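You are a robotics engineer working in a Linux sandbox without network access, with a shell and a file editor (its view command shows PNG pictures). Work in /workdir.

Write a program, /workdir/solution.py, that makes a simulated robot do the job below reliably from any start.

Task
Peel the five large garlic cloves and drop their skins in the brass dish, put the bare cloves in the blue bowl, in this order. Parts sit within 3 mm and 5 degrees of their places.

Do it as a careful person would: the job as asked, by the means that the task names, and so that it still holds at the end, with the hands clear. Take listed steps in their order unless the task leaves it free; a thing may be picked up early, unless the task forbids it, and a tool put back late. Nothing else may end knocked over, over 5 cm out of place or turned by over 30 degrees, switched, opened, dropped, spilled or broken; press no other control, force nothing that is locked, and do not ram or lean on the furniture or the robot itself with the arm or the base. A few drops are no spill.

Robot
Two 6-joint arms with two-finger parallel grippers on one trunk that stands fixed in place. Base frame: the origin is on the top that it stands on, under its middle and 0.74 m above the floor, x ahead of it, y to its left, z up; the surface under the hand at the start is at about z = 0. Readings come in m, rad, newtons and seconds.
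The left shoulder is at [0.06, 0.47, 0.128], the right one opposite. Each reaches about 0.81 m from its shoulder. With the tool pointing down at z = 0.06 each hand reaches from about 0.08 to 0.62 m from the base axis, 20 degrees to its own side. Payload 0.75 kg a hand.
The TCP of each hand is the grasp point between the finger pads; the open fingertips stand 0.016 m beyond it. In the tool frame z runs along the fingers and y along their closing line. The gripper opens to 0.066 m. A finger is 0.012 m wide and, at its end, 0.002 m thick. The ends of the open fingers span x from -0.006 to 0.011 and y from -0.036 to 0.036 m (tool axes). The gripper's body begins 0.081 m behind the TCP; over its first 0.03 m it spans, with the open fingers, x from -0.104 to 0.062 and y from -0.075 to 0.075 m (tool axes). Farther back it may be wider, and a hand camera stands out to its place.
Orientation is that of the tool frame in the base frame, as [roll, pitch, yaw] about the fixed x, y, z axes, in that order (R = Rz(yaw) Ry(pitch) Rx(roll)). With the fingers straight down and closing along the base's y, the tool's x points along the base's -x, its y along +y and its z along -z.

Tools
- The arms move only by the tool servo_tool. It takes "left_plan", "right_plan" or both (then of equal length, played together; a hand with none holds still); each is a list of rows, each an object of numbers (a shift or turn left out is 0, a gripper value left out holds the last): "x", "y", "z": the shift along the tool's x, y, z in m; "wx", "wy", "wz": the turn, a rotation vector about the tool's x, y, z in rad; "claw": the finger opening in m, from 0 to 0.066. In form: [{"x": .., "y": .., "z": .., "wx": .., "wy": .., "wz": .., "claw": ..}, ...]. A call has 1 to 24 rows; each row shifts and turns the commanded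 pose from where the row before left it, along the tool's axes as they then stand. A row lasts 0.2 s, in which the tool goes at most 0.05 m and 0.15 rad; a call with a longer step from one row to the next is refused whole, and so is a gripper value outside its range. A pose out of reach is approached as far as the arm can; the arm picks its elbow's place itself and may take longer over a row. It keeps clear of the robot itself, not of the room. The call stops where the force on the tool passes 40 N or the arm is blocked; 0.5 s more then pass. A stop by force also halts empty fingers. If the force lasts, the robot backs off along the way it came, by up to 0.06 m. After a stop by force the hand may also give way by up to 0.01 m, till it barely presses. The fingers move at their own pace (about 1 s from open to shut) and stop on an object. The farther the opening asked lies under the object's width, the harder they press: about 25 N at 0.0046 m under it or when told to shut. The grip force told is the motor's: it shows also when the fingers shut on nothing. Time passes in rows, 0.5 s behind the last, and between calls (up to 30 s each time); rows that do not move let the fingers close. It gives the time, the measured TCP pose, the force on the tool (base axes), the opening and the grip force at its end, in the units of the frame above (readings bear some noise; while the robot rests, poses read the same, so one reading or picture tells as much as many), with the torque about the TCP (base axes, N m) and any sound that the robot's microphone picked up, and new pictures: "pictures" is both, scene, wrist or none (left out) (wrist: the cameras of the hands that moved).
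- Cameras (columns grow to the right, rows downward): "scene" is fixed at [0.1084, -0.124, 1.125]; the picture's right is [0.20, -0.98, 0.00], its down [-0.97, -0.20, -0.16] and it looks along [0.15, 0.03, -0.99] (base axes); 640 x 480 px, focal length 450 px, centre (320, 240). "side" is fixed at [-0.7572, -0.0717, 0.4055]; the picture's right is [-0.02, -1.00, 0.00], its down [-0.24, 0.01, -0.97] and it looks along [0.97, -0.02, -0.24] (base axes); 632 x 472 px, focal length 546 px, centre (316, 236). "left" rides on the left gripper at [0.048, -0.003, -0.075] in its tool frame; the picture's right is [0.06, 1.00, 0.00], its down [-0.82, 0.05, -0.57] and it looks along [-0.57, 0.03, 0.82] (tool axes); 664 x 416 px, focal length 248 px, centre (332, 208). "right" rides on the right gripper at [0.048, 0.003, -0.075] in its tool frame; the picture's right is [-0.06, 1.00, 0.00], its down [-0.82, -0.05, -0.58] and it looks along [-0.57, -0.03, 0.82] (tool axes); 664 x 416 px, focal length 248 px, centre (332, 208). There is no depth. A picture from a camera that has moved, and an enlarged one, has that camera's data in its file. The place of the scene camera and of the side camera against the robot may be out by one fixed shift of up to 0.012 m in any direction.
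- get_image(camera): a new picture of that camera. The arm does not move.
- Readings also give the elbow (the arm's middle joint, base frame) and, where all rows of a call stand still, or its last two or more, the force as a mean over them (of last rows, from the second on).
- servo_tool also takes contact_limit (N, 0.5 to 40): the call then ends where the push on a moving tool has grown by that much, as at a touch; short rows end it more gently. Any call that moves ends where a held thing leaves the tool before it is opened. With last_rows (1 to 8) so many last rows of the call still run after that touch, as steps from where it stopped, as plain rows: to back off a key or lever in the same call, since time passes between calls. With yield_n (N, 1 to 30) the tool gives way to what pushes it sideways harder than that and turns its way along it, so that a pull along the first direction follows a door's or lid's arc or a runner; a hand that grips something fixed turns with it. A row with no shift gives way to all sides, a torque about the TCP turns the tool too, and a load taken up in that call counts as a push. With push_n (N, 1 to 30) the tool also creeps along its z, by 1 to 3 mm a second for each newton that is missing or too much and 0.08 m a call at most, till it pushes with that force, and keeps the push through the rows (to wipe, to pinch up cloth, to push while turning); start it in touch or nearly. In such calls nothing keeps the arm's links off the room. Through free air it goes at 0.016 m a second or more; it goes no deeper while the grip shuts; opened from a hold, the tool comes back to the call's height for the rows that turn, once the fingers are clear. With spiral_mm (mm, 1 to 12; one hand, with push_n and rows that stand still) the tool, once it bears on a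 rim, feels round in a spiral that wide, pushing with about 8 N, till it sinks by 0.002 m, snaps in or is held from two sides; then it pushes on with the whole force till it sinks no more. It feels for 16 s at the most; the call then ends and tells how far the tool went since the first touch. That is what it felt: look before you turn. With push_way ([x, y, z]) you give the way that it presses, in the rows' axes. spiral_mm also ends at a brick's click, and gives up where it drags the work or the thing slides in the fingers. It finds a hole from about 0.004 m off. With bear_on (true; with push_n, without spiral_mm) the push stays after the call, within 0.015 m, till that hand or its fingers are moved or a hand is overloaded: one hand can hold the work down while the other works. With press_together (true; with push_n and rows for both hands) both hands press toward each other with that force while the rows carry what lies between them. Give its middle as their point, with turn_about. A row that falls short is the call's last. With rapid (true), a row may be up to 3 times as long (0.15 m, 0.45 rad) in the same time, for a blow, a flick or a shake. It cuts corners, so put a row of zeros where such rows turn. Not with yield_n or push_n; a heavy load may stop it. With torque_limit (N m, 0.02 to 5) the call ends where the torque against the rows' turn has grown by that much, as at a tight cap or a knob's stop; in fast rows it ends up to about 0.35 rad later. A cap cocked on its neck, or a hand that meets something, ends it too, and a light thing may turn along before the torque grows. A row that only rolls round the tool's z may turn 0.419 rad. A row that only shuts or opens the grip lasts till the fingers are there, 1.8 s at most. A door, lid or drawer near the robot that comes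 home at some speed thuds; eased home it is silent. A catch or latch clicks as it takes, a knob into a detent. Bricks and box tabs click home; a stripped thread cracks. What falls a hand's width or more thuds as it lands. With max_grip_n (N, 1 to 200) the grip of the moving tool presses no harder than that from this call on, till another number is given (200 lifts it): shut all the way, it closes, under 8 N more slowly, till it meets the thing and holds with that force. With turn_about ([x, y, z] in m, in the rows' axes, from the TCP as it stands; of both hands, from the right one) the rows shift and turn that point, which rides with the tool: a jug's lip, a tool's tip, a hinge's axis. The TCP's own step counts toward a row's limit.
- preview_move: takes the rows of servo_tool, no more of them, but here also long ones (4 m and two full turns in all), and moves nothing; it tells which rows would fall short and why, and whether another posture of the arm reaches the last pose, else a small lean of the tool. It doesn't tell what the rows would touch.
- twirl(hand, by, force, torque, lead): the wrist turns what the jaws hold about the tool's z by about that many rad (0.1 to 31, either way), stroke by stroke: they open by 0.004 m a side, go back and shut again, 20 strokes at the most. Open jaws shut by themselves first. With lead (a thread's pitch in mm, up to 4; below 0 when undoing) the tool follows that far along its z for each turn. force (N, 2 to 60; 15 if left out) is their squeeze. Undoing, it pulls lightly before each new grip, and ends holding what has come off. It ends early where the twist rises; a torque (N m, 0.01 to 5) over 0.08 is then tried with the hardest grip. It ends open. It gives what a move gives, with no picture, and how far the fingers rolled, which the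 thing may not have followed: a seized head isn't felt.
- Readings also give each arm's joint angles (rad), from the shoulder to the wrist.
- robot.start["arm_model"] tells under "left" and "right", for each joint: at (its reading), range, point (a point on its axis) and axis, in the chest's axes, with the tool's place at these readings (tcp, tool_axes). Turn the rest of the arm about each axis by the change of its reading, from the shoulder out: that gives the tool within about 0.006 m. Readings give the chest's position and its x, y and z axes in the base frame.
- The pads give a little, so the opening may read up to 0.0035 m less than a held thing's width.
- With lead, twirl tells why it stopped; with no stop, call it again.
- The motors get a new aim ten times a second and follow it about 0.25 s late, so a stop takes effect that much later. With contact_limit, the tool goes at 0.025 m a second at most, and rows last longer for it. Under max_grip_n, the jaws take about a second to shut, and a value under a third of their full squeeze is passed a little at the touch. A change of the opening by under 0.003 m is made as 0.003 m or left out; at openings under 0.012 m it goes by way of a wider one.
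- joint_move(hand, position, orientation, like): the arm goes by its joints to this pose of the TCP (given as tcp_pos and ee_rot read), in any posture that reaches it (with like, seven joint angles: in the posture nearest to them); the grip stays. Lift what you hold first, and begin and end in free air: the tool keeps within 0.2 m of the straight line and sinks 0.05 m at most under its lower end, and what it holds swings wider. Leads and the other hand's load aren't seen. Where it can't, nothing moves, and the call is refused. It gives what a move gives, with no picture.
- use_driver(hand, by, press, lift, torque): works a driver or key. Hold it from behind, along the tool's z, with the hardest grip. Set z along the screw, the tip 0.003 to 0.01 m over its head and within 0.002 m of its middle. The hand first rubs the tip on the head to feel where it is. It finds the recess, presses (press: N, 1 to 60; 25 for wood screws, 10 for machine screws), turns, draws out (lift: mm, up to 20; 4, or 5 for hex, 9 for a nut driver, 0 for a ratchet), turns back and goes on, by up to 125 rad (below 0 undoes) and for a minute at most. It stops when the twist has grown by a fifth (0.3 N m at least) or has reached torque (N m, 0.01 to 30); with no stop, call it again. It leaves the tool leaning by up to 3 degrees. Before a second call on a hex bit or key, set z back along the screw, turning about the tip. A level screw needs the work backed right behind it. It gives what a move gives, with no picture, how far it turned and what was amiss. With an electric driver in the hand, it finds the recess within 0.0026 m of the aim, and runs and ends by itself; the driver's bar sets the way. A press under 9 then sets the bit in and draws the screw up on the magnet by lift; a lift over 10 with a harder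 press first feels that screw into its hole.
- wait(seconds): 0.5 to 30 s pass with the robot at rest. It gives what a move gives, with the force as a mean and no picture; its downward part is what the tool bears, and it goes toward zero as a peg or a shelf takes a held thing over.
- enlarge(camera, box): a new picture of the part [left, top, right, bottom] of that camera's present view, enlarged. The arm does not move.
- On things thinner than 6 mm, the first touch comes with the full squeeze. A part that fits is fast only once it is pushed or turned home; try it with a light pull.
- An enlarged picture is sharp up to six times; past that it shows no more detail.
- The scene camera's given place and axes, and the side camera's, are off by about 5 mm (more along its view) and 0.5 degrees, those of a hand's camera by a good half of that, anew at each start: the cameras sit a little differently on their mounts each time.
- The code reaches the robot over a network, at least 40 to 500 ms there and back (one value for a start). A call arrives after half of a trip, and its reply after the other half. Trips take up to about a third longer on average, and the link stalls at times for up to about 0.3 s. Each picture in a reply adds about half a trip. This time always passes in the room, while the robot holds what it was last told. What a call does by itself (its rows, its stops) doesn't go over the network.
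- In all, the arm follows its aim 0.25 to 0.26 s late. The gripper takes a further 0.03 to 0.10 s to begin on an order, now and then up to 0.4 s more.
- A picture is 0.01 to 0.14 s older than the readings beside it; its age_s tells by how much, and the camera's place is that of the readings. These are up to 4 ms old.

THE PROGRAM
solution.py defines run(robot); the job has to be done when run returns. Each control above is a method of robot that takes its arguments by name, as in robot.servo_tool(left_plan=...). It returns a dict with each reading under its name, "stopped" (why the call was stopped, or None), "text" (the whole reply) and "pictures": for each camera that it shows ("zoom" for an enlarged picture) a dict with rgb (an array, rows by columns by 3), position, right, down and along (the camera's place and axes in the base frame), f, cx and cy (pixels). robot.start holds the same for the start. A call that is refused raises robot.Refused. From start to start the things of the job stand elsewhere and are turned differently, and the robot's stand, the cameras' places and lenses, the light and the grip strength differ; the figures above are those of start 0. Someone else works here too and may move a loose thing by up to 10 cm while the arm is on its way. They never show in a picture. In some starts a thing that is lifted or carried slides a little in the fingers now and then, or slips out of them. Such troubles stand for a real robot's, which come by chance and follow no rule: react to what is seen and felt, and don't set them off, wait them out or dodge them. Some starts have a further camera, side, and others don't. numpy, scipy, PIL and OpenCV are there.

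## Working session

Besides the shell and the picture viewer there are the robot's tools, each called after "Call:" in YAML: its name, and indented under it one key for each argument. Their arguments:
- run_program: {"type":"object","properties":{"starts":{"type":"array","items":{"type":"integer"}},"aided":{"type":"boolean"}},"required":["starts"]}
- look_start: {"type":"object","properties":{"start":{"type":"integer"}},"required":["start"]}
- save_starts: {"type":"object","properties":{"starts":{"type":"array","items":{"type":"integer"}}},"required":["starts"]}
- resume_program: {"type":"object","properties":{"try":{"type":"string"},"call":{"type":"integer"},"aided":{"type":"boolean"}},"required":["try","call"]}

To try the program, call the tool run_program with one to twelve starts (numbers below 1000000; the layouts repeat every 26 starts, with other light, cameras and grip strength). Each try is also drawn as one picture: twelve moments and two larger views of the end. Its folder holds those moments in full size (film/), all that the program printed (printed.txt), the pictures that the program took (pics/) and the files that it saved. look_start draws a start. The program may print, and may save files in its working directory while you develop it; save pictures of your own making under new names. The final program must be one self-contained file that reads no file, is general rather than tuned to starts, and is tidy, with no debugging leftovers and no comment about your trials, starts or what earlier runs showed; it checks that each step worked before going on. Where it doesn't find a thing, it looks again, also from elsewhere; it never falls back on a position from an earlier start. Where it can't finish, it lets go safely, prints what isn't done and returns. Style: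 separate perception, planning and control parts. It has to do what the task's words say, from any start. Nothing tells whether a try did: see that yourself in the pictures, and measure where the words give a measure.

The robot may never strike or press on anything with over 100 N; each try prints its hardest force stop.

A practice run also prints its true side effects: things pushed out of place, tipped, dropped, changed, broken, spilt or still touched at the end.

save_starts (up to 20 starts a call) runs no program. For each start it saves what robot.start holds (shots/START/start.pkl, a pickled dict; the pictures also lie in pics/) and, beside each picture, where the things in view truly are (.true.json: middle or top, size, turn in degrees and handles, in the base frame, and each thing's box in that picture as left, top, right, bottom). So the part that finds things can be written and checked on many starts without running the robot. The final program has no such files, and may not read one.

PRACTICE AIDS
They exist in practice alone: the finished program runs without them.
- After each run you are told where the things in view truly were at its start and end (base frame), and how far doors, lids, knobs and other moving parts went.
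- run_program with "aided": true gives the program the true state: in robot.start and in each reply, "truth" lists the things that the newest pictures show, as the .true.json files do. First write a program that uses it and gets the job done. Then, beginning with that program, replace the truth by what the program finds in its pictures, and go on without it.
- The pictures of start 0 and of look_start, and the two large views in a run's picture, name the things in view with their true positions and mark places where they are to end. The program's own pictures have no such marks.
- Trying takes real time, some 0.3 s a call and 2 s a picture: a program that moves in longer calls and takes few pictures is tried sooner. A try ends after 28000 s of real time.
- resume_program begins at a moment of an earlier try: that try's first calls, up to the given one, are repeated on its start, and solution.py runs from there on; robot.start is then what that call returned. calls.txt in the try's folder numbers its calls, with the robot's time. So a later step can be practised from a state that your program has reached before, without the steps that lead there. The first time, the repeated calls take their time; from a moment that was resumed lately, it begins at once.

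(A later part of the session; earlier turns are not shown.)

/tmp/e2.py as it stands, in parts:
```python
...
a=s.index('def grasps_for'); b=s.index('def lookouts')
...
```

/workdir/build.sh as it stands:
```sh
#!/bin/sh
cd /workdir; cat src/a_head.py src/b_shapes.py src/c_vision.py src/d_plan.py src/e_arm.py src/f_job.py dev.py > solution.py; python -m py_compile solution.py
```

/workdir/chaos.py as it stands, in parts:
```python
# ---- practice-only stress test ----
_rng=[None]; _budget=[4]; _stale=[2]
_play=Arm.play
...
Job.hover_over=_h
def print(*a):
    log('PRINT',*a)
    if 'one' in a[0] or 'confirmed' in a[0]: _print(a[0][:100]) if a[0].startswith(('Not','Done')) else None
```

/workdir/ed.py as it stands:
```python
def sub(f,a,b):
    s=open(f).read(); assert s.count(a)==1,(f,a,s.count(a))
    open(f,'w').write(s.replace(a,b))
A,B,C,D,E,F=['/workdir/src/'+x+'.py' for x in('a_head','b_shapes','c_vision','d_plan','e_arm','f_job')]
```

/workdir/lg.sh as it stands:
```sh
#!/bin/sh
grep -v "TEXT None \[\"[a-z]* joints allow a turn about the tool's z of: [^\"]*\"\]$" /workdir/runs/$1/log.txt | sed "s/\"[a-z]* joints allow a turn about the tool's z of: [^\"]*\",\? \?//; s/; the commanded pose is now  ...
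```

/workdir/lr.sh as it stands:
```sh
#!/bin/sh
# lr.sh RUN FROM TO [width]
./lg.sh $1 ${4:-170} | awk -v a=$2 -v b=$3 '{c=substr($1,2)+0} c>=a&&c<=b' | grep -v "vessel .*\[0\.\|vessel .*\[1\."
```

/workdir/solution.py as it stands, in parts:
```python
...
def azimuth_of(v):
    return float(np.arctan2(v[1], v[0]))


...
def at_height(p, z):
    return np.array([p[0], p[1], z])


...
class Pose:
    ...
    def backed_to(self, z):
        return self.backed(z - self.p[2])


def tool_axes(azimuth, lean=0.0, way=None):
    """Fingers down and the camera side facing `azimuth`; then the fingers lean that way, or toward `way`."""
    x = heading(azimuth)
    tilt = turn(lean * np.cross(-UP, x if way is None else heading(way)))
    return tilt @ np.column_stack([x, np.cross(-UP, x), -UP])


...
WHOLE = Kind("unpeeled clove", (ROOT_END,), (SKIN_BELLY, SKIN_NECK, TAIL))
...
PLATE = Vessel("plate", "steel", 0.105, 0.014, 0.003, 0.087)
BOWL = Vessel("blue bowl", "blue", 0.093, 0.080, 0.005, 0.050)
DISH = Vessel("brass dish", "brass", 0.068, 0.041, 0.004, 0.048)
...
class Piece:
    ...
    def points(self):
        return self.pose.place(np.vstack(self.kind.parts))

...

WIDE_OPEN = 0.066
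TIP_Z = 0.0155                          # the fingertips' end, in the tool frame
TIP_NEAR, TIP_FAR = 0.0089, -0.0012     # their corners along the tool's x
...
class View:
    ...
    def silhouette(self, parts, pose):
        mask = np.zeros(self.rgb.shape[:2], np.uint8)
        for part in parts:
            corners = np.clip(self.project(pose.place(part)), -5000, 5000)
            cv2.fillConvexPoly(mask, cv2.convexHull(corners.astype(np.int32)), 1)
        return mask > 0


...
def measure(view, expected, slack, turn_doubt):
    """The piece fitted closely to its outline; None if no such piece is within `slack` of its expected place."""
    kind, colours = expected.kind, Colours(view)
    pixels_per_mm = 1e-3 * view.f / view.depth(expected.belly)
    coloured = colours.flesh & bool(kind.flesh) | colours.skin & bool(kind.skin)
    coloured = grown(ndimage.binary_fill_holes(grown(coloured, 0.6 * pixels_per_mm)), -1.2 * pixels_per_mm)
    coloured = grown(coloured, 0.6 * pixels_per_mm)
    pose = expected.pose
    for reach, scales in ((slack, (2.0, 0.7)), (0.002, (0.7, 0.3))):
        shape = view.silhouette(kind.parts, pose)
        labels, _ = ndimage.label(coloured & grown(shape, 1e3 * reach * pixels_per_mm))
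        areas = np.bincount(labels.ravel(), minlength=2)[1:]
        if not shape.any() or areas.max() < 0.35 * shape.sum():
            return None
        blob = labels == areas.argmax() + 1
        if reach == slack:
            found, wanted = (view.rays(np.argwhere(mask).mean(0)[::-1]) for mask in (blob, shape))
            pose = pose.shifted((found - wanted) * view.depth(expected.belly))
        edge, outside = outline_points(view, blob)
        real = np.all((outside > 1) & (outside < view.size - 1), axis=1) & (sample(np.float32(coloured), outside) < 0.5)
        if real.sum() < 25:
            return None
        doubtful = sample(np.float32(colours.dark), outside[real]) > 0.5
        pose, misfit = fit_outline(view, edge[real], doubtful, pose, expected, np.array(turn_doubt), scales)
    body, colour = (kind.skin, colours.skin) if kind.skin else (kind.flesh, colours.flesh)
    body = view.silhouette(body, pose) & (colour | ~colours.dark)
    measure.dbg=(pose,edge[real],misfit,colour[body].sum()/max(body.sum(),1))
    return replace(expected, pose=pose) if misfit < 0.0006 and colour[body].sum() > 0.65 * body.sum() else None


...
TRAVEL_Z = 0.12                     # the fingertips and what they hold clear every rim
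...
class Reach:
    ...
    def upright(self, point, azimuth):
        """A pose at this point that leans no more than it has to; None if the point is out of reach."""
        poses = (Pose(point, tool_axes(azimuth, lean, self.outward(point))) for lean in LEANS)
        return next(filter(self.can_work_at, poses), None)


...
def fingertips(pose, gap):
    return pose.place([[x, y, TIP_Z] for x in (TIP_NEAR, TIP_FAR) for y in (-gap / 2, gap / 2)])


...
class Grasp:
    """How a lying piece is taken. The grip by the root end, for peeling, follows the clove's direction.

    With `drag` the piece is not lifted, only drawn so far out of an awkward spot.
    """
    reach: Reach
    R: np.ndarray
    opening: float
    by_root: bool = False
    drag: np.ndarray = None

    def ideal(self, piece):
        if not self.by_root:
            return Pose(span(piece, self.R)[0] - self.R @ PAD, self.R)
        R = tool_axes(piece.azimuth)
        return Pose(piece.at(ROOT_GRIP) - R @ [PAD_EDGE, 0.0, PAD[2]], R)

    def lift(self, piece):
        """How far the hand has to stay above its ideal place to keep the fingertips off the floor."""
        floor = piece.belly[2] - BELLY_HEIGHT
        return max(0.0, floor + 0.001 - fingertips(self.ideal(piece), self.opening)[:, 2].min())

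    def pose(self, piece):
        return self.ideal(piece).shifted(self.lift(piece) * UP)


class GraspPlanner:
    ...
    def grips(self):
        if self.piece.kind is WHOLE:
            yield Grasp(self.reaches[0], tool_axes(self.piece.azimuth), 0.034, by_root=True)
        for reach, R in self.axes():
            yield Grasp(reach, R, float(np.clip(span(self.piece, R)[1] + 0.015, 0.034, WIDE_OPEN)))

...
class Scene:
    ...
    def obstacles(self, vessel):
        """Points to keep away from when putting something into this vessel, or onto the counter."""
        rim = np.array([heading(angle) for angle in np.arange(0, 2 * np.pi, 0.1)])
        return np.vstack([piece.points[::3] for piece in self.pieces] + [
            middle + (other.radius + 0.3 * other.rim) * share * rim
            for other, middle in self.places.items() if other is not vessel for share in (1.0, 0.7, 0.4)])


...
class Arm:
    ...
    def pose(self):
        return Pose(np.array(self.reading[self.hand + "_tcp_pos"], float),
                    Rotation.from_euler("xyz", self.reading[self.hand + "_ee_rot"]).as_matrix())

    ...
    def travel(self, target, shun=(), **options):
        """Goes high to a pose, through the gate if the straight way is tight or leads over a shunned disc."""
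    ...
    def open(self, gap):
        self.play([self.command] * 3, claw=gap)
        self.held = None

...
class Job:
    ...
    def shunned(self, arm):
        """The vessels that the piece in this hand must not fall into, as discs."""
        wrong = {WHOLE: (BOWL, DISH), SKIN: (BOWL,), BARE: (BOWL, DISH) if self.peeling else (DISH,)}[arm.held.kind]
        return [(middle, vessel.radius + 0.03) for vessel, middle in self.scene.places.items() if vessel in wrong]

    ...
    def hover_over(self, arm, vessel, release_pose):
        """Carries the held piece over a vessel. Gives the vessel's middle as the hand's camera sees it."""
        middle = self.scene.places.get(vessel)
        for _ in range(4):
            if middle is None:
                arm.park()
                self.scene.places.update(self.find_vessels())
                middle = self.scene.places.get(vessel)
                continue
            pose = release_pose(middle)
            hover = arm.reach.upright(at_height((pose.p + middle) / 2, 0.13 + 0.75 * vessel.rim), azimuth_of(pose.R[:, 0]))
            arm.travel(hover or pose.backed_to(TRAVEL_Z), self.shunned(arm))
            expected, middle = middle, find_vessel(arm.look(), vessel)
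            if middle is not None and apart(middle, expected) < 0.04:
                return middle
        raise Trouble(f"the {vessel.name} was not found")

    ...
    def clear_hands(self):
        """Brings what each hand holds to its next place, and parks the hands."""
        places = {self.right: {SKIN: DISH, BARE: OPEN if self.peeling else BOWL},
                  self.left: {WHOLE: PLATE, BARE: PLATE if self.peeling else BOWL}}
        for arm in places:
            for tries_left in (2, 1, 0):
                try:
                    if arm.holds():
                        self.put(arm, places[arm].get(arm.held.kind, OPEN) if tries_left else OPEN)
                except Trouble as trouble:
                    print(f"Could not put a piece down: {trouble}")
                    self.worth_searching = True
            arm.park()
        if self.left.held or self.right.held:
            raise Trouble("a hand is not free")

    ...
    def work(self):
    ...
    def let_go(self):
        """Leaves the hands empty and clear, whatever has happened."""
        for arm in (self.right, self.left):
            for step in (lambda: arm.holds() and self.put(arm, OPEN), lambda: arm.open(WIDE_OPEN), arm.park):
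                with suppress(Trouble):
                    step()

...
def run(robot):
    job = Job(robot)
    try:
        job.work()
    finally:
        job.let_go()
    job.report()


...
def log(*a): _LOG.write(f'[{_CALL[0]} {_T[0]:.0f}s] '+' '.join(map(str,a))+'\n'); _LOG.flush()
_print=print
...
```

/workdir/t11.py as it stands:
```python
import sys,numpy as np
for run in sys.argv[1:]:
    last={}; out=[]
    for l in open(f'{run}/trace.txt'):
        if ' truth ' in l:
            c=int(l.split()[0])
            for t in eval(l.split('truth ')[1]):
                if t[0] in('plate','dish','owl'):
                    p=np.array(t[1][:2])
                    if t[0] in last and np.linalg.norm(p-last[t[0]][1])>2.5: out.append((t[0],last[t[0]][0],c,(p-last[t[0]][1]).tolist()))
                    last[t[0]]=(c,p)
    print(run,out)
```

View /workdir/w/a.png

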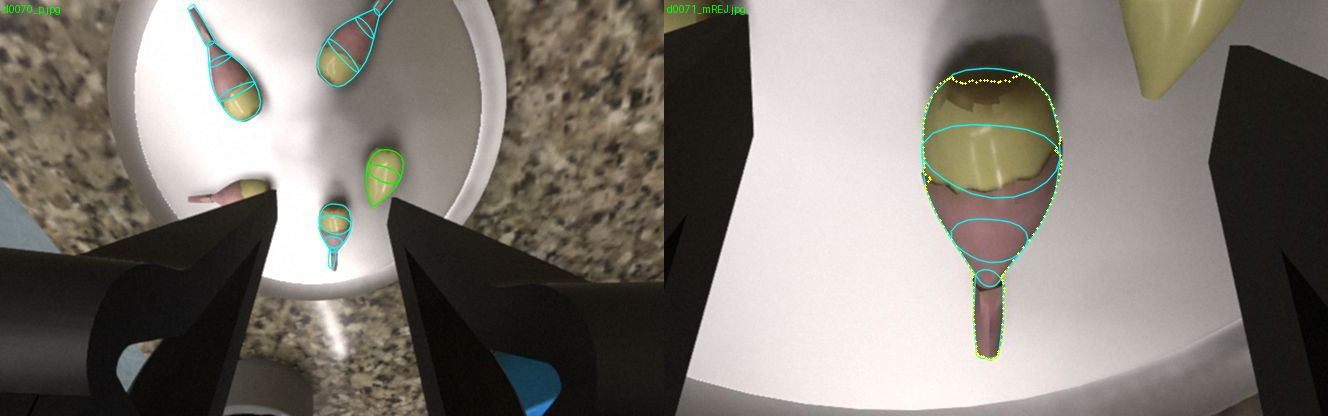

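```bash
cd /workdir; cat > /tmp/e3.py <<'EOF'
import sys; sys.path.insert(0,'/workdir')
from ed import *
sub(C,'''    body, colour = (kind.skin, colours.skin) if kind.skin else (kind.flesh, colours.flesh)
    body = view.silhouette(body, pose) & (colour | ~colours.dark)
''','''    flesh, skin = view.silhouette(kind.flesh, pose), view.silhouette(kind.skin, pose)
    colour = colours.flesh & flesh | colours.skin & skin
    body = (skin if kind.skin else flesh) & (colour | ~colours.dark)
''')
sub(D,'''    by_root: bool = False
    drag: np.ndarray = None
''','''    by_root: bool = False
    drag: np.ndarray = None

    @staticmethod
    def for_peeling(clove, reach=None):
        return Grasp(reach, tool_axes(clove.azimuth), NARROW_OPEN, by_root=True)
''')
sub(D,"yield Grasp(self.reaches[0], tool_axes(self.piece.azimuth), 0.034, by_root=True)","yield Grasp.for_peeling(self.piece, self.reaches[0])")
sub(D,"0.015, 0.034, WIDE_OPEN","0.015, NARROW_OPEN, WIDE_OPEN")
sub(B,"WIDE_OPEN = 0.066\n","NARROW_OPEN, WIDE_OPEN = 0.034, 0.066\n")
sub(D,'''        return np.vstack([piece.points[::3] for piece in self.pieces] + [
            middle + (other.radius + 0.3 * other.rim) * share * rim
            for other, middle in self.places.items() if other is not vessel for share in (1.0, 0.7, 0.4)])
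''','''        vessels = [middle + (other.radius + 0.3 * other.rim) * share * rim
                   for other, middle in self.places.items() if other is not vessel for share in (1.0, 0.7, 0.4)]
        later_grips = [fingertips(Grasp.for_peeling(piece).pose(piece), NARROW_OPEN)
                       for piece in self.pieces if piece.kind is WHOLE]
        return np.vstack([piece.points[::3] for piece in self.pieces] + vessels + later_grips + [np.empty((0, 3))])
''')
sub(F,'''            except Trouble as trouble:
                print(f"Trying again: {trouble}")''','''            except (Trouble, ValueError) as trouble:
                print(f"Trying again: {trouble}")''')
sub(F,'''        job.work()
    finally:
        job.let_go()
''','''        job.work()
    except Exception as error:
        print(f"Giving up: {error!r}")
    job.let_go()
''')
sub(F,'''            hover = arm.reach.upright(at_height((pose.p + middle) / 2, 0.13 + 0.75 * vessel.rim), azimuth_of(pose.R[:, 0]))
            arm.travel(hover or pose.backed_to(TRAVEL_Z), self.shunned(arm))
''','''            above = at_height((pose.p + middle) / 2, 0.13 + 0.75 * vessel.rim)
            hover = arm.reach.upright(above, azimuth_of(pose.R[:, 0])) or pose.backed_to(TRAVEL_Z)
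            arm.travel(hover, self.shunned(arm))
''')
EOF
python /tmp/e3.py
python - <<'EOF'
s=open('/workdir/chaos.py').read()
s=s.replace("_stale=[2]","_stale=[1]; _wrong=[1]")
s=s.replace("def print(*a):","""_put=Job.put
def _w(self,arm,vessel):
    if _wrong[0] and _rng[0].random()<0.12 and vessel in (DISH,PLATE):
        _wrong[0]-=1; log('CHAOS wrong vessel',arm.held.kind.name); sh=self.shunned; self.shunned=lambda a:[]
        try: _put(self,arm,BOWL); self.released.pop()
        finally: del self.shunned
        return
    _put(self,arm,vessel)
Job.put=_w
def print(*a):""")
s=s.replace("if 'one' in a[0] or 'confirmed' in a[0]: _print(a[0][:100]) if a[0].startswith(('Not','Done')) else None","if a[0].startswith(('Not','Done','Giv')): _print(a[0][:100])")
open('/workdir/chaos.py','w').write(s)
EOF
./build.sh; cat chaos.py >> solution.py; python -c "import ast;ast.parse(open('solution.py').read())"; awk 'length>120{print FILENAME": "FNR": "length}' src/*.py
```

```text
src/d_plan.py: 44: 122
src/f_job.py: 237: 122
```

Call:
run_program:
  starts: [26,29,31,45,46,49,51,36]
  aided: true

```text
start 26: the program ran to its end; ended at 919 s after 757 calls; force stops 0; side effects: none; picture: runs/024_start26/film.png
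truly, at the start (base frame, m): large clove skin middle [0.067, 0.191, 0.01], turned -113.0 degrees; large clove skin middle [0.113, 0.126, 0.01], turned -28.0 degrees; large clove skin middle [0.181, 0.151, 0.01], turned 24.0 degrees; large clove skin middle [0.185, 0.229, 0.01], turned 111.0 degrees; large clove skin middle [0.112, 0.253, 0.01], turned 179.0 degrees; large garlic clove middle [0.082, 0.186, 0.012], turned -113.0 degrees; large garlic clove middle [0.119, 0.141, 0.012], turned -28.0 degrees; large garlic clove middle [0.174, 0.165, 0.012], turned 24.0 degrees; large garlic clove middle [0.171, 0.222, 0.012], turned 111.0 degrees; large garlic clove middle [0.113, 0.237, 0.012], turned 179.0 degrees; brass dish middle [0.12, -0.24, 0.021], turned -90.0 degrees; steel plate middle [0.132, 0.19, 0.007], turned -96.0 degrees
truly, at the end (base frame, m): large clove skin middle [0.123, -0.262, 0.011], turned 67.0 degrees; large clove skin middle [0.129, -0.248, 0.009], turned 94.0 degrees; large clove skin middle [0.116, -0.235, 0.023], turned 64.0 degrees; large clove skin middle [0.085, -0.226, 0.023], turned 117.0 degrees; large clove skin middle [0.132, -0.213, 0.023], turned 40.0 degrees; large garlic clove middle [0.22, -0.034, 0.015], turned -30.0 degrees; large garlic clove middle [0.257, -0.089, 0.015], turned -12.0 degrees; large garlic clove middle [0.247, -0.044, 0.014], turned -11.0 degrees; large garlic clove middle [0.23, -0.059, 0.015], turned -27.0 degrees; large garlic clove middle [0.247, -0.073, 0.021], turned -103.0 degrees; brass dish middle [0.12, -0.24, 0.021], turned -90.0 degrees; steel plate middle [0.132, 0.19, 0.007], turned -96.0 degrees
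Done: 5 of 5 skins are made out in the brass dish.
Not confirmed: 4 of 5 bare cloves are made out in the blue bowl.
calls 757 real 860

start 29: the program ran to its end; ended at 2437 s after 1513 calls; force stops 0; side effects: none; picture: runs/024_start29/film.png
truly, at the start (base frame, m): large clove skin middle [0.17, 0.221, 0.01], turned -133.0 degrees; large clove skin middle [0.192, 0.145, 0.01], turned -48.0 degrees; large clove skin middle [0.265, 0.145, 0.01], turned 4.0 degrees; large clove skin middle [0.294, 0.217, 0.01], turned 91.0 degrees; large clove skin middle [0.234, 0.264, 0.01], turned 159.0 degrees; large garlic clove middle [0.183, 0.212, 0.012], turned -133.0 degrees; large garlic clove middle [0.203, 0.156, 0.012], turned -48.0 degrees; large garlic clove middle [0.262, 0.16, 0.012], turned 4.0 degrees; large garlic clove middle [0.279, 0.215, 0.012], turned 91.0 degrees; large garlic clove middle [0.23, 0.249, 0.012], turned 159.0 degrees; steel plate middle [0.231, 0.199, 0.007], turned -116.0 degrees; brass dish middle [0.12, -0.24, 0.021], turned -90.0 degrees
truly, at the end (base frame, m): large clove skin middle [0.085, -0.064, 0.013], turned 7.0 degrees; large clove skin middle [0.12, -0.251, 0.023], turned -26.0 degrees; large clove skin middle [0.134, -0.233, 0.023], turned 46.0 degrees; large clove skin middle [0.141, -0.263, 0.023], turned 146.0 degrees; large clove skin middle [0.113, -0.231, 0.023], turned 47.0 degrees; large garlic clove middle [0.091, -0.032, 0.014], turned 103.0 degrees; large garlic clove middle [0.1, -0.066, 0.014], turned -43.0 degrees; large garlic clove middle [0.262, 0.16, 0.012], turned -11.0 degrees; large garlic clove middle [0.126, -0.077, 0.014], turned 152.0 degrees; large garlic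 clove middle [0.143, -0.047, 0.014], turned -35.0 degrees; steel plate middle [0.231, 0.199, 0.007], turned -115.0 degrees; brass dish middle [0.12, -0.24, 0.021], turned -90.0 degrees
Not done: one unpeeled clove is left near [ 0.12 -0.05].
Not done: one bare clove is left near [0.27 0.16].
Not confirmed: 4 of 5 skins are made out in the brass dish.
Not confirmed: 4 of 5 bare cloves are made out in the blue bowl.
calls 1513 real 2079

start 31: the program ran to its end; ended at 772 s after 672 calls; force stops 0; side effects: none; picture: runs/024_start31/film.png
truly, at the start (base frame, m): large clove skin middle [0.041, 0.203, 0.01], turned -121.0 degrees; large clove skin middle [0.078, 0.133, 0.01], turned -37.0 degrees; large clove skin middle [0.149, 0.148, 0.01], turned 16.0 degrees; large clove skin middle [0.164, 0.224, 0.01], turned 103.0 degrees; large clove skin middle [0.095, 0.258, 0.01], turned 171.0 degrees; large garlic clove middle [0.055, 0.196, 0.012], turned -121.0 degrees; large garlic clove middle [0.086, 0.146, 0.012], turned -37.0 degrees; large garlic clove middle [0.144, 0.162, 0.012], turned 16.0 degrees; large garlic clove middle [0.149, 0.22, 0.012], turned 103.0 degrees; large garlic clove middle [0.094, 0.242, 0.012], turned 171.0 degrees; brass dish middle [0.12, -0.24, 0.021], turned -90.0 degrees; steel plate middle [0.106, 0.193, 0.007], turned -104.0 degrees
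truly, at the end (base frame, m): large clove skin middle [0.095, -0.253, 0.01], turned 46.0 degrees; large clove skin middle [0.136, -0.259, 0.023], turned -152.0 degrees; large clove skin middle [0.106, -0.235, 0.023], turned 90.0 degrees; large clove skin middle [0.141, -0.218, 0.023], turned 50.0 degrees; large clove skin middle [0.113, -0.208, 0.023], turned 120.0 degrees; large garlic clove middle [0.221, -0.059, 0.015], turned 41.0 degrees; large garlic clove middle [0.237, -0.031, 0.014], turned -103.0 degrees; large garlic clove middle [0.274, -0.064, 0.015], turned 2.0 degrees; large garlic clove middle [0.267, -0.018, 0.017], turned -48.0 degrees; large garlic clove middle [0.24, -0.057, 0.014], turned -6.0 degrees; brass dish middle [0.12, -0.24, 0.021], turned -90.0 degrees; steel plate middle [0.106, 0.194, 0.007], turned -104.0 degrees
Done: 5 of 5 skins are made out in the brass dish.
Done: 5 of 5 bare cloves are made out in the blue bowl.
calls 672 real 738

start 45: the program ran to its end; ended at 1150 s after 889 calls; force stops 0; side effects: large clove broken; picture: runs/024_start45/film.png
truly, at the start (base frame, m): large clove skin middle [0.005, 0.259, 0.01], turned -112.0 degrees; large clove skin middle [0.053, 0.195, 0.01], turned -27.0 degrees; large clove skin middle [0.121, 0.222, 0.01], turned 26.0 degrees; large clove skin middle [0.122, 0.3, 0.01], turned 113.0 degrees; large clove skin middle [0.049, 0.322, 0.01], turned -179.0 degrees; large garlic clove middle [0.02, 0.254, 0.012], turned -112.0 degrees; large garlic clove middle [0.059, 0.21, 0.012], turned -27.0 degrees; large garlic clove middle [0.113, 0.236, 0.012], turned 26.0 degrees; large garlic clove middle [0.109, 0.293, 0.012], turned 113.0 degrees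; large garlic clove middle [0.051, 0.306, 0.012], turned -179.0 degrees; steel plate middle [0.07, 0.26, 0.007], turned -94.0 degrees
truly, at the end (base frame, m): large clove skin middle [0.209, 0.073, 0.026], turned 72.0 degrees; large clove skin middle [0.111, -0.132, 0.01], turned 93.0 degrees; large clove skin middle [0.148, -0.146, 0.009], turned 56.0 degrees; large clove skin middle [0.112, -0.114, 0.023], turned 175.0 degrees; large clove skin middle [0.108, -0.156, 0.023], turned -100.0 degrees; large garlic clove middle [0.262, 0.034, 0.015], turned 157.0 degrees; large garlic clove middle [0.226, 0.066, 0.014], turned 161.0 degrees; large garlic clove middle [0.232, 0.035, 0.015], turned 80.0 degrees; large garlic clove middle [0.263, 0.058, 0.016], turned 143.0 degrees; large garlic clove middle [0.245, 0.05, 0.014], turned -179.0 degrees; steel plate middle [0.071, 0.26, 0.007], turned -94.0 degrees
Not confirmed: 4 of 5 skins are made out in the brass dish.
Done: 5 of 5 bare cloves are made out in the blue bowl.
calls 889 real 1059

start 46: the program ran to its end; ended at 1510 s after 1020 calls; force stops 1, the hardest at 47 N; side effects: none; picture: runs/024_start46/film.png
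truly, at the start (base frame, m): large clove skin middle [0.09, 0.176, 0.01], turned -111.0 degrees; large clove skin middle [0.138, 0.112, 0.01], turned -27.0 degrees; large clove skin middle [0.206, 0.139, 0.01], turned 26.0 degrees; large clove skin middle [0.207, 0.217, 0.01], turned 113.0 degrees; large clove skin middle [0.134, 0.239, 0.01], turned -179.0 degrees; large garlic clove middle [0.105, 0.171, 0.012], turned -111.0 degrees; large garlic clove middle [0.144, 0.127, 0.012], turned -27.0 degrees; large garlic clove middle [0.198, 0.153, 0.012], turned 26.0 degrees; large garlic clove middle [0.193, 0.21, 0.012], turned 113.0 degrees; large garlic clove middle [0.135, 0.223, 0.012], turned -179.0 degrees; steel plate middle [0.155, 0.177, 0.007], turned -94.0 degrees; brass dish middle [0.12, -0.24, 0.021], turned -90.0 degrees
truly, at the end (base frame, m): large clove skin middle [0.097, -0.229, 0.023], turned 66.0 degrees; large clove skin middle [0.078, -0.244, 0.009], turned -138.0 degrees; large clove skin middle [0.125, -0.232, 0.008], turned 81.0 degrees; large clove skin middle [0.184, 0.016, 0.014], turned -154.0 degrees; large clove skin middle [0.129, -0.261, 0.01], turned 36.0 degrees; large garlic clove middle [0.201, 0.005, 0.015], turned -134.0 degrees; large garlic clove middle [0.17, -0.012, 0.017], turned -118.0 degrees; large garlic clove middle [0.195, -0.023, 0.014], turned -19.0 degrees; large garlic clove middle [0.204, 0.04, 0.014], turned 48.0 degrees; large garlic clove middle [0.178, 0.006, 0.016], turned -176.0 degrees; brass dish middle [0.11, -0.237, 0.021], turned -92.0 degrees; steel plate middle [0.155, 0.177, 0.007], turned -94.0 degrees
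Not confirmed: 4 of 5 skins are made out in the brass dish.
Done: 5 of 5 bare cloves are made out in the blue bowl.
calls 1020 real 1350

start 49: the program ran to its end; ended at 798 s after 721 calls; force stops 0; side effects: none; picture: runs/024_start49/film.png
truly, at the start (base frame, m): large clove skin middle [0.129, 0.176, 0.01], turned -87.0 degrees; large clove skin middle [0.199, 0.139, 0.01], turned -2.0 degrees; large clove skin middle [0.249, 0.192, 0.01], turned 51.0 degrees; large clove skin middle [0.217, 0.263, 0.01], turned 138.0 degrees; large clove skin middle [0.142, 0.251, 0.01], turned -154.0 degrees; large garlic clove middle [0.144, 0.178, 0.012], turned -87.0 degrees; large garlic clove middle [0.198, 0.154, 0.012], turned -2.0 degrees; large garlic clove middle [0.236, 0.2, 0.012], turned 51.0 degrees; large garlic clove middle [0.208, 0.251, 0.012], turned 138.0 degrees; large garlic clove middle [0.15, 0.238, 0.012], turned -154.0 degrees; brass dish middle [0.12, -0.24, 0.021], turned -90.0 degrees; steel plate middle [0.187, 0.204, 0.007], turned -69.0 degrees
truly, at the end (base frame, m): large clove skin middle [0.12, -0.204, 0.023], turned 70.0 degrees; large clove skin middle [0.113, -0.242, 0.009], turned 63.0 degrees; large clove skin middle [0.133, -0.249, 0.009], turned 32.0 degrees; large clove skin middle [0.087, -0.267, 0.023], turned 125.0 degrees; large clove skin middle [0.088, -0.248, 0.011], turned 68.0 degrees; large garlic clove middle [0.228, -0.017, 0.015], turned 160.0 degrees; large garlic clove middle [0.246, -0.08, 0.015], turned -42.0 degrees; large garlic clove middle [0.21, -0.063, 0.014], turned -45.0 degrees; large garlic clove middle [0.243, -0.04, 0.015], turned -11.0 degrees; large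 garlic clove middle [0.261, -0.037, 0.015], turned 26.0 degrees; steel plate middle [0.187, 0.204, 0.007], turned -69.0 degrees; brass dish middle [0.12, -0.24, 0.021], turned -90.0 degrees
Done: 5 of 5 skins are made out in the brass dish.
Done: 5 of 5 bare cloves are made out in the blue bowl.
calls 721 real 740

start 51: the program ran to its end; ended at 834 s after 700 calls; force stops 1, the hardest at 40 N; side effects: none; picture: runs/024_start51/film.png
truly, at the start (base frame, m): large clove skin middle [0.002, 0.21, 0.01], turned -87.0 degrees; large clove skin middle [0.071, 0.171, 0.01], turned -3.0 degrees; large clove skin middle [0.122, 0.224, 0.01], turned 50.0 degrees; large clove skin middle [0.091, 0.295, 0.01], turned 137.0 degrees; large clove skin middle [0.016, 0.285, 0.01], turned -155.0 degrees; large garlic clove middle [0.017, 0.212, 0.012], turned -87.0 degrees; large garlic clove middle [0.071, 0.187, 0.012], turned -3.0 degrees; large garlic clove middle [0.11, 0.233, 0.012], turned 50.0 degrees; large garlic clove middle [0.082, 0.283, 0.012], turned 137.0 degrees; large garlic clove middle [0.023, 0.271, 0.012], turned -155.0 degrees
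truly, at the end (base frame, m): large clove skin middle [0.038, -0.21, 0.023], turned 106.0 degrees; large clove skin middle [0.094, -0.193, 0.01], turned 25.0 degrees; large clove skin middle [0.059, -0.183, 0.023], turned 72.0 degrees; large clove skin middle [0.08, -0.211, 0.023], turned 122.0 degrees; large clove skin middle [0.259, -0.021, 0.005], turned -169.0 degrees; large garlic clove middle [0.191, 0.0, 0.014], turned -16.0 degrees; large garlic clove middle [0.218, 0.009, 0.015], turned -9.0 degrees; large garlic clove middle [0.222, -0.014, 0.014], turned -66.0 degrees; large garlic clove middle [0.172, -0.001, 0.015], turned 45.0 degrees; large garlic clove middle [0.195, -0.024, 0.017], turned -59.0 degrees; steel plate middle [0.06, 0.237, 0.007], turned -70.0 degrees; brass dish middle [0.07, -0.19, 0.021], turned -90.0 degrees
Not confirmed: 4 of 5 skins are made out in the brass dish.
Done: 5 of 5 bare cloves are made out in the blue bowl.
calls 700 real 770

start 36: the program ran to its end; ended at 918 s after 718 calls; force stops 0; side effects: none; picture: runs/024_start36/film.png
truly, at the start (base frame, m): large clove skin middle [0.155, 0.157, 0.01], turned -82.0 degrees; large clove skin middle [0.228, 0.126, 0.01], turned 3.0 degrees; large clove skin middle [0.273, 0.183, 0.01], turned 56.0 degrees; large clove skin middle [0.236, 0.251, 0.01], turned 143.0 degrees; large clove skin middle [0.161, 0.233, 0.01], turned -149.0 degrees; large garlic clove middle [0.17, 0.16, 0.012], turned -82.0 degrees; large garlic clove middle [0.226, 0.141, 0.012], turned 3.0 degrees; large garlic clove middle [0.26, 0.19, 0.012], turned 56.0 degrees; large garlic clove middle [0.227, 0.238, 0.012], turned 143.0 degrees; large garlic clove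 middle [0.17, 0.22, 0.012], turned -149.0 degrees; steel plate middle [0.21, 0.19, 0.007], turned -64.0 degrees; brass dish middle [0.12, -0.24, 0.021], turned -90.0 degrees
truly, at the end (base frame, m): large clove skin middle [0.12, -0.231, 0.023], turned 38.0 degrees; large clove skin middle [0.144, -0.261, 0.009], turned -110.0 degrees; large clove skin middle [0.102, -0.265, 0.023], turned 144.0 degrees; large clove skin middle [0.128, -0.267, 0.009], turned -135.0 degrees; large clove skin middle [0.098, -0.226, 0.023], turned 45.0 degrees; large garlic clove middle [0.197, -0.06, 0.015], turned -34.0 degrees; large garlic clove middle [0.255, -0.037, 0.015], turned -128.0 degrees; large garlic clove middle [0.218, -0.032, 0.015], turned 159.0 degrees; large garlic clove middle [0.225, -0.088, 0.014], turned -47.0 degrees; large garlic clove middle [0.231, -0.051, 0.014], turned -31.0 degrees; steel plate middle [0.21, 0.191, 0.007], turned -64.0 degrees; brass dish middle [0.12, -0.24, 0.021], turned -90.0 degrees
Done: 5 of 5 skins are made out in the brass dish.
Done: 5 of 5 bare cloves are made out in the blue bowl.
calls 718 real 840
```

```bash
cd /workdir; for s in 29 45 46 51; do echo == $s; grep -E "PRINT|CHAOS|grasp|TEXT [^N]" runs/024_start$s/log.txt | grep -v "grasp left root lean 0" | sed 's/; the commanded pose.*//' | cut -c1-140 | head -52; done; python t11.py runs/024_start29 runs/024_start45 runs/024_start46 runs/024_start51 2>&1 | cut -c1-600
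```

```text
== 29
[41 58s] CHAOS stale brass dish [45.0, 48.4, 0.0]
[79 119s] CHAOS drop unpeeled clove [283.8, 127.3, 120.9]
[80 121s] PRINT Trying again: TEST drop unpeeled clove
[112 176s] CHAOS drop unpeeled clove [293.7, 182.4, 120.0]
[113 177s] PRINT Trying again: TEST drop unpeeled clove
[164 253s] CHAOS drop skin [370.8, -171.2, 125.8]
[165 254s] PRINT Could not put a piece down: TEST drop skin
[191 296s] grasp right  lean 0 az -98 open 35.6 intr [-160.0, -16.4, -109.9]
[219 335s] CHAOS wrong vessel skin
[242 367s] grasp right  lean 0 az -120 open 35.0 intr [-95.1, 70.2, -113.2]
[245 371s] PRINT Trying again: the skin was lost from sight
[407 641s] grasp left  lean 30 az 59 open 34.9 intr [-45.7, -2.0, -190.7]
[457 730s] PRINT Trying again: the hand can't line up with the unpeeled clove
[462 733s] grasp right  lean 0 az -75 open 34.0 intr [-112.7, 60.1, -102.4]
[472 750s] PRINT Trying again: the skin was lost from sight
[490 792s] PRINT Trying again: the hand can't line up with the unpeeled clove
[495 795s] grasp right DRAG lean 0 az 97 open 66.0 intr [-114.2, 59.0, -89.3]
[531 849s] grasp left DRAG lean 0 az 135 open 66.0 intr [25.0, -36.0, -214.9]
[563 898s] grasp right  lean 0 az -165 open 35.9 intr [-99.8, 71.0, -115.4]
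[565 906s] PRINT Trying again: the skin is not where it was seen
[614 989s] CHAOS drop bare clove [287.9, 136.0, 125.2]
[615 991s] PRINT Could not put a piece down: TEST drop bare clove
[620 994s] grasp right  lean 0 az -30 open 34.2 intr [-98.5, 63.4, -101.8]
[623 1005s] PRINT Trying again: the skin is not where it was seen
[671 1095s] grasp right DRAG lean 0 az 150 open 66.0 intr [-93.8, 68.5, -89.8]
[712 1147s] PRINT Trying again: the fingers can't get around the skin
[759 1235s] grasp right  lean 0 az -120 open 35.0 intr [-101.6, 70.7, -95.7]
[761 1238s] PRINT Trying again: the skin is not where it was seen
[806 1321s] grasp right  lean 0 az -75 open 34.0 intr [-111.0, 69.9, -89.9]
[808 1325s] PRINT Trying again: the skin is not where it was seen
[853 1407s] grasp right DRAG lean 0 az 135 open 66.0 intr [-93.9, 63.9, -69.4]
[907 1470s] grasp right  lean 0 az -165 open 35.9 intr [-90.7, 63.6, -87.2]
[909 1484s] PRINT Trying again: the skin is not where it was seen
[957 1574s] grasp right  lean 0 az -30 open 34.2 intr [-89.7, 68.3, -85.4]
[959 1579s] PRINT Trying again: the skin is not where it was seen
[964 1583s] grasp right DRAG lean 0 az 90 open 66.0 intr [-104.9, 64.6, -88.4]
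[966 1592s] PRINT Trying again: the skin is not where it was seen
[1014 1684s] grasp left  lean 0 az 90 open 35.0 intr [25.0, -36.0, -218.4]
[1050 1734s] PRINT Trying again: the fingers missed the bare clove
[1056 1739s] grasp left  lean 0 az 82 open 35.0 intr [25.0, -82.1, -305.1]
[1093 1797s] PRINT Trying again: the unpeeled clove was lost from sight
[1101 1810s] PRINT Trying again: the unpeeled clove was lost from sight
[1106 1815s] grasp left DRAG lean 0 az 15 open 66.0 intr [-75.1, 64.1, -81.0]
[1155 1893s] PRINT Trying again: the unpeeled clove was lost from sight
[1163 1906s] PRINT Trying again: the unpeeled clove was lost from sight
[1168 1911s] grasp left DRAG lean 0 az 165 open 66.0 intr [-75.0, 67.3, -79.2]
[1196 1953s] grasp left  lean 0 az 90 open 35.0 intr [25.0, -40.9, -249.9]
[1232 2008s] grasp left  lean 0 az 90 open 35.0 intr [25.0, -65.3, -280.2]
[1269 2064s] grasp left  lean 0 az -127 open 35.6 intr [25.0, -36.0, -251.5]
[1310 2128s] PRINT Trying again: the unpeeled clove is not where it was seen
[1318 2140s] PRINT Trying again: the unpeeled clove was lost from sight
[1323 2146s] grasp left DRAG lean 0 az 135 open 66.0 intr [-83.1, 68.5, -64.6]
== 45
[61 78s] CHAOS stale brass dish [-30.5, 43.1, 0.0]
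[62 79s] CHAOS drop skin [375.3, -66.5, 183.2]
[63 80s] PRINT Could not put a piece down: TEST drop skin
[82 104s] grasp right  lean 0 az -60 open 35.6 intr [-212.4, -28.0, -123.7]
[137 180s] CHAOS drop unpeeled clove [208.9, 291.1, 121.9]
[138 181s] PRINT Trying again: TEST drop unpeeled clove
[190 242s] CHAOS wrong vessel skin
[202 260s] CHAOS drop bare clove [386.3, 133.6, 110.4]
[203 262s] PRINT Could not put a piece down: TEST drop bare clove
[264 355s] CHAOS drop unpeeled clove [246.3, 285.9, 123.1]
[265 356s] PRINT Trying again: TEST drop unpeeled clove
[319 437s] PRINT Trying again: the unpeeled clove was lost from sight
[523 720s] PRINT Trying again: the unpeeled clove was lost from sight
[574 795s] grasp left DRAG lean 0 az 60 open 66.0 intr [25.0, -36.0, -174.8]
[688 930s] grasp left  lean 0 az 52 open 35.0 intr [25.0, -107.1, -239.4]
[727 975s] grasp left  lean 0 az 52 open 35.0 intr [25.0, -106.5, -238.4]
[763 1013s] grasp left  lean 0 az 68 open 35.0 intr [25.0, -36.0, -149.1]
[802 1054s] grasp left  lean 0 az 120 open 35.0 intr [25.0, -36.0, -191.9]
[841 1095s] grasp left  lean 0 az 150 open 35.0 intr [-210.0, -38.8, -277.4]
[889 1150s] PRINT Not confirmed: 4 of 5 skins are made out in the brass dish.
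[889 1150s] PRINT Done: 5 of 5 bare cloves are made out in the blue bowl.
== 46
[55 78s] CHAOS drop bare clove [296.3, 79.9, 121.3]
[56 79s] PRINT Could not put a piece down: TEST drop bare clove
[132 193s] CHAOS drop unpeeled clove [190.8, 133.8, 123.2]
[133 194s] PRINT Trying again: TEST drop unpeeled clove
[183 289s] TEXT stopped in row 10 (right hand): the held thing left the tool
[207 317s] CHAOS drop skin [394.5, -141.7, 126.0]
[208 319s] PRINT Could not put a piece down: TEST drop skin
[225 338s] grasp right  lean 0 az -120 open 35.6 intr [-187.6, -24.9, -149.6]
[304 461s] CHAOS wrong vessel skin
[416 643s] CHAOS drop skin [217.6, -262.7, 144.5]
[417 644s] PRINT Could not put a piece down: TEST drop skin
[474 747s] grasp right  lean 0 az -30 open 35.6 intr [-216.7, -34.0, -3.3]
[480 759s] TEXT stopped in row 4 (right hand): the force on the tool passed its limit at 47 N (the readings are from after the stop)
[480 759s] PRINT Trying again: the right hand stopped: stopped in row 4 (right hand): the force on the tool passed its limit at 47 N (the re
[527 837s] grasp right  lean 0 az -158 open 35.6 intr [-246.7, -28.0, 1.1]
[566 879s] grasp left  lean 0 az 75 open 35.0 intr [25.0, -36.0, -260.5]
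[617 942s] grasp left  lean 0 az 75 open 35.0 intr [25.0, -58.0, -262.7]
[657 992s] grasp left  lean 0 az 82 open 35.0 intr [25.0, -36.0, -212.0]
[706 1055s] grasp left  lean 0 az 75 open 35.0 intr [25.0, -36.0, -196.6]
[758 1120s] grasp right  lean 0 az -7 open 35.6 intr [-124.3, -1.0, -154.9]
[795 1175s] PRINT Trying again: the bare clove was lost from sight
[801 1181s] grasp left  lean 0 az 98 open 36.1 intr [-80.8, 68.8, -104.8]
[806 1190s] PRINT Trying again: the unpeeled clove was lost from sight
[812 1196s] grasp left  lean 0 az -67 open 39.0 intr [-87.0, 67.5, -104.6]
[816 1207s] PRINT Trying again: the unpeeled clove was lost from sight
[821 1212s] grasp left DRAG lean 0 az 158 open 66.0 intr [-54.5, 60.3, -99.3]
[896 1331s] grasp left  lean 12 az 173 open 35.2 intr [-114.9, 5.0, -187.6]
[938 1385s] grasp right  lean 0 az -105 open 34.4 intr [-49.0, 65.4, -128.0]
[970 1424s] PRINT Trying again: the fingers can't get around the skin
[1020 1509s] PRINT Not confirmed: 4 of 5 skins are made out in the brass dish.
[1020 1509s] PRINT Done: 5 of 5 bare cloves are made out in the blue bowl.
== 51
[88 121s] CHAOS wrong vessel skin
[89 122s] CHAOS drop skin [340.9, -45.3, 157.1]
[90 123s] PRINT Could not put a piece down: TEST drop skin
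[107 142s] grasp right  lean 0 az -135 open 35.6 intr [-196.0, -1.2, -182.0]
[182 233s] CHAOS stale brass dish [29.8, 29.1, 0.0]
[183 235s] CHAOS drop skin [391.1, -170.3, 135.4]
[184 236s] PRINT Could not put a piece down: TEST drop skin
[203 253s] grasp right  lean 0 az -53 open 35.6 intr [-305.7, -55.5, -148.9]
[317 404s] CHAOS drop unpeeled clove [346.2, 65.7, 114.2]
[318 406s] PRINT Trying again: TEST drop unpeeled clove
[325 409s] grasp right  lean 0 az -75 open 35.1 intr [-307.4, -59.0, -78.5]
[354 448s] TEXT stopped in row 1 (right hand): the force on the tool passed its limit at 40 N (the readings are from after the stop)
[354 448s] PRINT Could not put a piece down: the right hand stopped: stopped in row 1 (right hand): the force on the tool passed its limit a
[414 535s] grasp left  lean 0 az 68 open 35.0 intr [25.0, -47.9, -203.1]
[460 575s] grasp left  lean 0 az 68 open 35.0 intr [25.0, -80.0, -284.2]
[478 599s] CHAOS drop bare clove [113.3, 255.6, 127.5]
[479 600s] PRINT Could not put a piece down: TEST drop bare clove
[526 665s] grasp left  lean 0 az -173 open 35.0 intr [25.0, -69.2, -270.1]
[567 701s] grasp left  lean 0 az 120 open 35.0 intr [25.0, -70.1, -222.7]
[608 741s] grasp left  lean 0 az 60 open 35.0 intr [25.0, -36.0, -205.0]
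[652 784s] grasp left  lean 12 az 143 open 34.8 intr [-213.4, -19.4, -243.2]
[700 834s] PRINT Not confirmed: 4 of 5 skins are made out in the brass dish.
[700 834s] PRINT Done: 5 of 5 bare cloves are made out in the blue bowl.
runs/024_start29 []
runs/024_start45 []
runs/024_start46 [('dish', 479, 483, [-6, 4]), ('dish', 534, 544, [-4, -1])]
runs/024_start51 []
```

```bash
cd /workdir; ./lr.sh 024_start51 345 420 170 | grep -v "pieces open  \[\]\|vessel\|pieces b" | head -70; grep -E "^(35[0-5]) " runs/024_start51/trace.txt | cut -c1-160;  ./lr.sh 024_start51 690 700 170 | grep -v vessel
```

```text
[346 435s]   settle r 4 calls, off [-0.2, -0.9, -0.6] [0.2, 0.1, 0.1] lag [0.7, -3.1, -5.5] F [2.5, 2.6, -5.2]
[346 435s]   touch r 12 calls, moved [0.1, 0.9, -9.1] floor 1.9 F [2.5, 2.6, -5.2]
[347 435s] measure u ok mis 0.2 cov 0.98 moved [-0.1, 0.1, -0.6] [0.3, -1.0, 0.7]
[348 438s]   grip r 0.0184 9.6 at [273.9, -242.9, 18.7] q [0.82, 0.1, 2.2, 0.0, 0.84, -1.02]
[350 441s] >> put right open counter
[352 446s]   settle r 1 calls, off [-2.7, -0.8, 1.3] [0.4, -0.7, 0.2] lag [3.6, -6.7, -4.3] F [-7.3, -11.3, 0.6]
[353 447s]   settle r 1 calls, off [0.0, 0.1, 0.4] [-0.1, -0.0, 0.4] lag [3.6, -6.7, -4.0] F [-7.0, -12.3, 0.8]
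[354 448s] TEXT stopped in row 1 (right hand): the force on the tool passed its limit at 40 N (the readings are from after the stop) ['heard: pop', 'stops so far: 1, the 
[354 448s] PRINT Could not put a piece down: the right hand stopped: stopped in row 1 (right hand): the force on the tool passed its limit at 40 N (the readings are from 
[355 449s] TEXT None ['stops so far: 1, the hardest at 40 N']
[355 449s] >> put right open counter
[356 452s] TEXT None ['stops so far: 1, the hardest at 40 N']
[357 453s] TEXT None ['stops so far: 1, the hardest at 40 N']
[358 455s] TEXT None ['stops so far: 1, the hardest at 40 N']
[358 455s]   settle r 1 calls, off [0.7, 0.3, 5.2] [-0.1, 0.0, 0.1] lag [-1.9, -2.1, 4.6] F [-7.1, -11.0, 0.2]
[359 456s] TEXT None ['stops so far: 1, the hardest at 40 N']
[360 458s] TEXT None ['stops so far: 1, the hardest at 40 N']
[361 458s] TEXT None ['stops so far: 1, the hardest at 40 N']
[362 460s] TEXT None ['stops so far: 1, the hardest at 40 N']
[363 460s] TEXT None ['stops so far: 1, the hardest at 40 N']
[364 461s] TEXT None ['stops so far: 1, the hardest at 40 N']
[364 461s]   settle r 6 calls, off [-1.0, -0.1, -0.3] [0.3, -0.1, -0.1] lag [-1.4, -2.7, -11.0] F [2.5, 2.7, -1.1]
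[365 463s] TEXT None ['stops so far: 1, the hardest at 40 N']
[366 465s] TEXT None ['stops so far: 1, the hardest at 40 N']
[367 468s] TEXT None ['stops so far: 1, the hardest at 40 N']
[367 468s] >> survey
[369 468s] pieces plate [('b', [60, 200], -112, 0.92), ('b', [108, 278], -112, 0.89), ('b', [102, 204], -120, 0.88), ('b', [135, 237], 180, 0.9)]
[374 468s] pieces open  [('b', [102, 204], -120, 0.87), ('b', [60, 202], -120, 0.86), ('b', [135, 237], 180, 0.87), ('b', [108, 278], -112, 0.86)]
[375 468s] pieces open  [('b', [60, 202], -120, 0.89), ('b', [136, 238], 180, 0.89), ('b', [102, 204], -112, 0.86), ('b', [108, 278], -112, 0.85)]
[377 468s] pieces open  [('b', [421, 22], -38, 0.99)]
[378 468s] pieces open  [('b', [135, 238], 172, 0.86), ('b', [112, 287], 68, 0.65), ('b', [421, 21], -38, 0.99)]
[379 468s] >> search_views 
[380 474s] TEXT None ['stops so far: 1, the hardest at 40 N']
[381 474s] pieces open  [('b', [141, 230], 165, 0.88), ('b', [120, 273], 90, 0.76), ('b', [73, 200], 105, 0.73), ('b', [112, 203], 98, 0.65), ('b', [417, 19], -38, 0.98)]
[382 478s] TEXT None ['stops so far: 1, the hardest at 40 N']
[383 478s] pieces open  [('b', [72, 209], -105, 0.83), ('b', [126, 289], 83, 0.73)]
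[384 481s] TEXT None ['stops so far: 1, the hardest at 40 N']
[385 481s] pieces open  [('b', [67, 215], -112, 0.97)]
[386 484s] TEXT None ['stops so far: 1, the hardest at 40 N']
[387 484s] pieces open  [('b', [419, 21], -38, 0.99)]
[388 486s] TEXT None ['stops so far: 1, the hardest at 40 N']
[389 486s] pieces open  [('b', [407, 43], 83, 0.87)]
[390 489s] TEXT None ['stops so far: 1, the hardest at 40 N']
[391 489s] pieces open  [('b', [110, 216], 75, 0.81), ('b', [423, 14], -38, 1.0)]
[392 493s] TEXT None ['stops so far: 1, the hardest at 40 N']
[393 493s] pieces open  [('b', [105, 214], 120, 0.84)]
[394 499s] TEXT None ['stops so far: 1, the hardest at 40 N']
[396 500s] TEXT None ['stops so far: 1, the hardest at 40 N']
[397 506s] TEXT None ['stops so far: 1, the hardest at 40 N']
[398 509s] TEXT None ['stops so far: 1, the hardest at 40 N']
[399 509s] pieces open  [('b', [418, 27], -45, 1.0)]
[400 512s] TEXT None ['stops so far: 1, the hardest at 40 N']
[401 512s] pieces open  [('b', [101, 204], -128, 0.61)]
[402 515s] TEXT None ['stops so far: 1, the hardest at 40 N']
[404 518s] TEXT None ['stops so far: 1, the hardest at 40 N']
[405 518s] pieces open  [('b', [416, 30], -45, 0.99)]
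[406 520s] TEXT None ['stops so far: 1, the hardest at 40 N']
[407 520s] pieces open  [('b', [410, 56], -60, 0.99)]
[408 523s] TEXT None ['stops so far: 1, the hardest at 40 N']
[409 523s] pieces open  [('b', [427, 14], 150, 0.97)]
[410 527s] TEXT None ['stops so far: 1, the hardest at 40 N']
[411 527s] pieces open  [('s', [63, -205], 'up', 0.79), ('b', [98, 203], -120, 0.78), ('b', [130, 237], -173, 0.76), ('b', [102, 277], -120, 0.69), ('b', [54, 199], -128,
[412 533s] TEXT None ['stops so far: 1, the hardest at 40 N']
[413 533s] pieces open  [('b', [377, 85], 142, 0.8)]
[414 535s] TEXT None ['stops so far: 1, the hardest at 40 N']
[414 535s] >> pick bare clove[60.0, 200.0, 11.0]
[414 535s] grasp left  lean 0 az 68 open 35.0 intr [25.0, -47.9, -203.1]
[415 539s] TEXT None ['stops so far: 1, the hardest at 40 N']
[416 539s] pieces plate [('b', [137, 242], 180, 0.97), ('b', [101, 210], -112, 0.96), ('b', [59, 210], -112, 0.78)]
[417 539s] measure b ok mis 0.1 cov 0.95 moved [0.7, 2.4, 7.3] [-10.7, 5.8, -5.1]
350 440.6 right rows 3 [273.3, -244.7, 121.1] F [-0.3, 0.4, -5.2] gap 0.0184 9.8 q [0.81, -0.09, 0.0, 2.04, 0.0, 1.2, -1.02]
351 443.8 right rows 9 [394.5, 32.4, 115.3] F [-6.7, -10.5, -2.4] gap 0.0184 9.6 q [0.99, 0.64, 0.0, 1.05, -0.03, 1.04, -1.0]
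352 446.0 right rows 8 [411.1, 61.3, 42.6] F [-7.3, -11.3, 0.6] gap 0.0184 10.2 q [0.99, 0.84, 0.0, 0.92, -0.02, 0.97, -1.01]
353 447.2 right rows 3 [413.9, 68.7, 30.6] F [-7.0, -12.3, 0.8] gap 0.0184 10.1 q [0.99, 0.88, 0.0, 0.89, -0.02, 0.95, -1.02]
354 448.1 right rows 3 [413.8, 73.9, 36.1] F [0.9, 1.3, 0.1] gap 0.0294 0.1 q [1.0, 0.88, 0.0, 0.89, -0.01, 0.93, -1.02]
355 449.2 right rows 3 [413.9, 73.9, 36.2] F [-1.3, 0.1, -0.9] gap 0.0294 0.0 q [1.0, 0.88, 0.0, 0.89, -0.01, 0.93, -1.02]
[690 829s] pieces brass [('s', [50, -212], 'up', 0.81), ('s', [100, -186], 'up', 0.8), ('s', [73, -187], 'up', 0.79), ('s', [91, -213], 'up', 0.79)]
[691 829s] pieces open  []
[692 829s] pieces open  []
[693 829s] pieces open  []
[694 829s] pieces open  []
[695 829s] pieces open  []
[696 829s] pieces open  []
[697 829s] pieces open  []
[698 829s] pieces open  []
[698 829s] >> let_go
[699 832s] TEXT None ['stops so far: 1, the hardest at 40 N']
[700 834s] TEXT None ['stops so far: 1, the hardest at 40 N']
[700 834s] PRINT Not confirmed: 4 of 5 skins are made out in the brass dish.
[700 834s] PRINT Done: 5 of 5 bare cloves are made out in the blue bowl.
```

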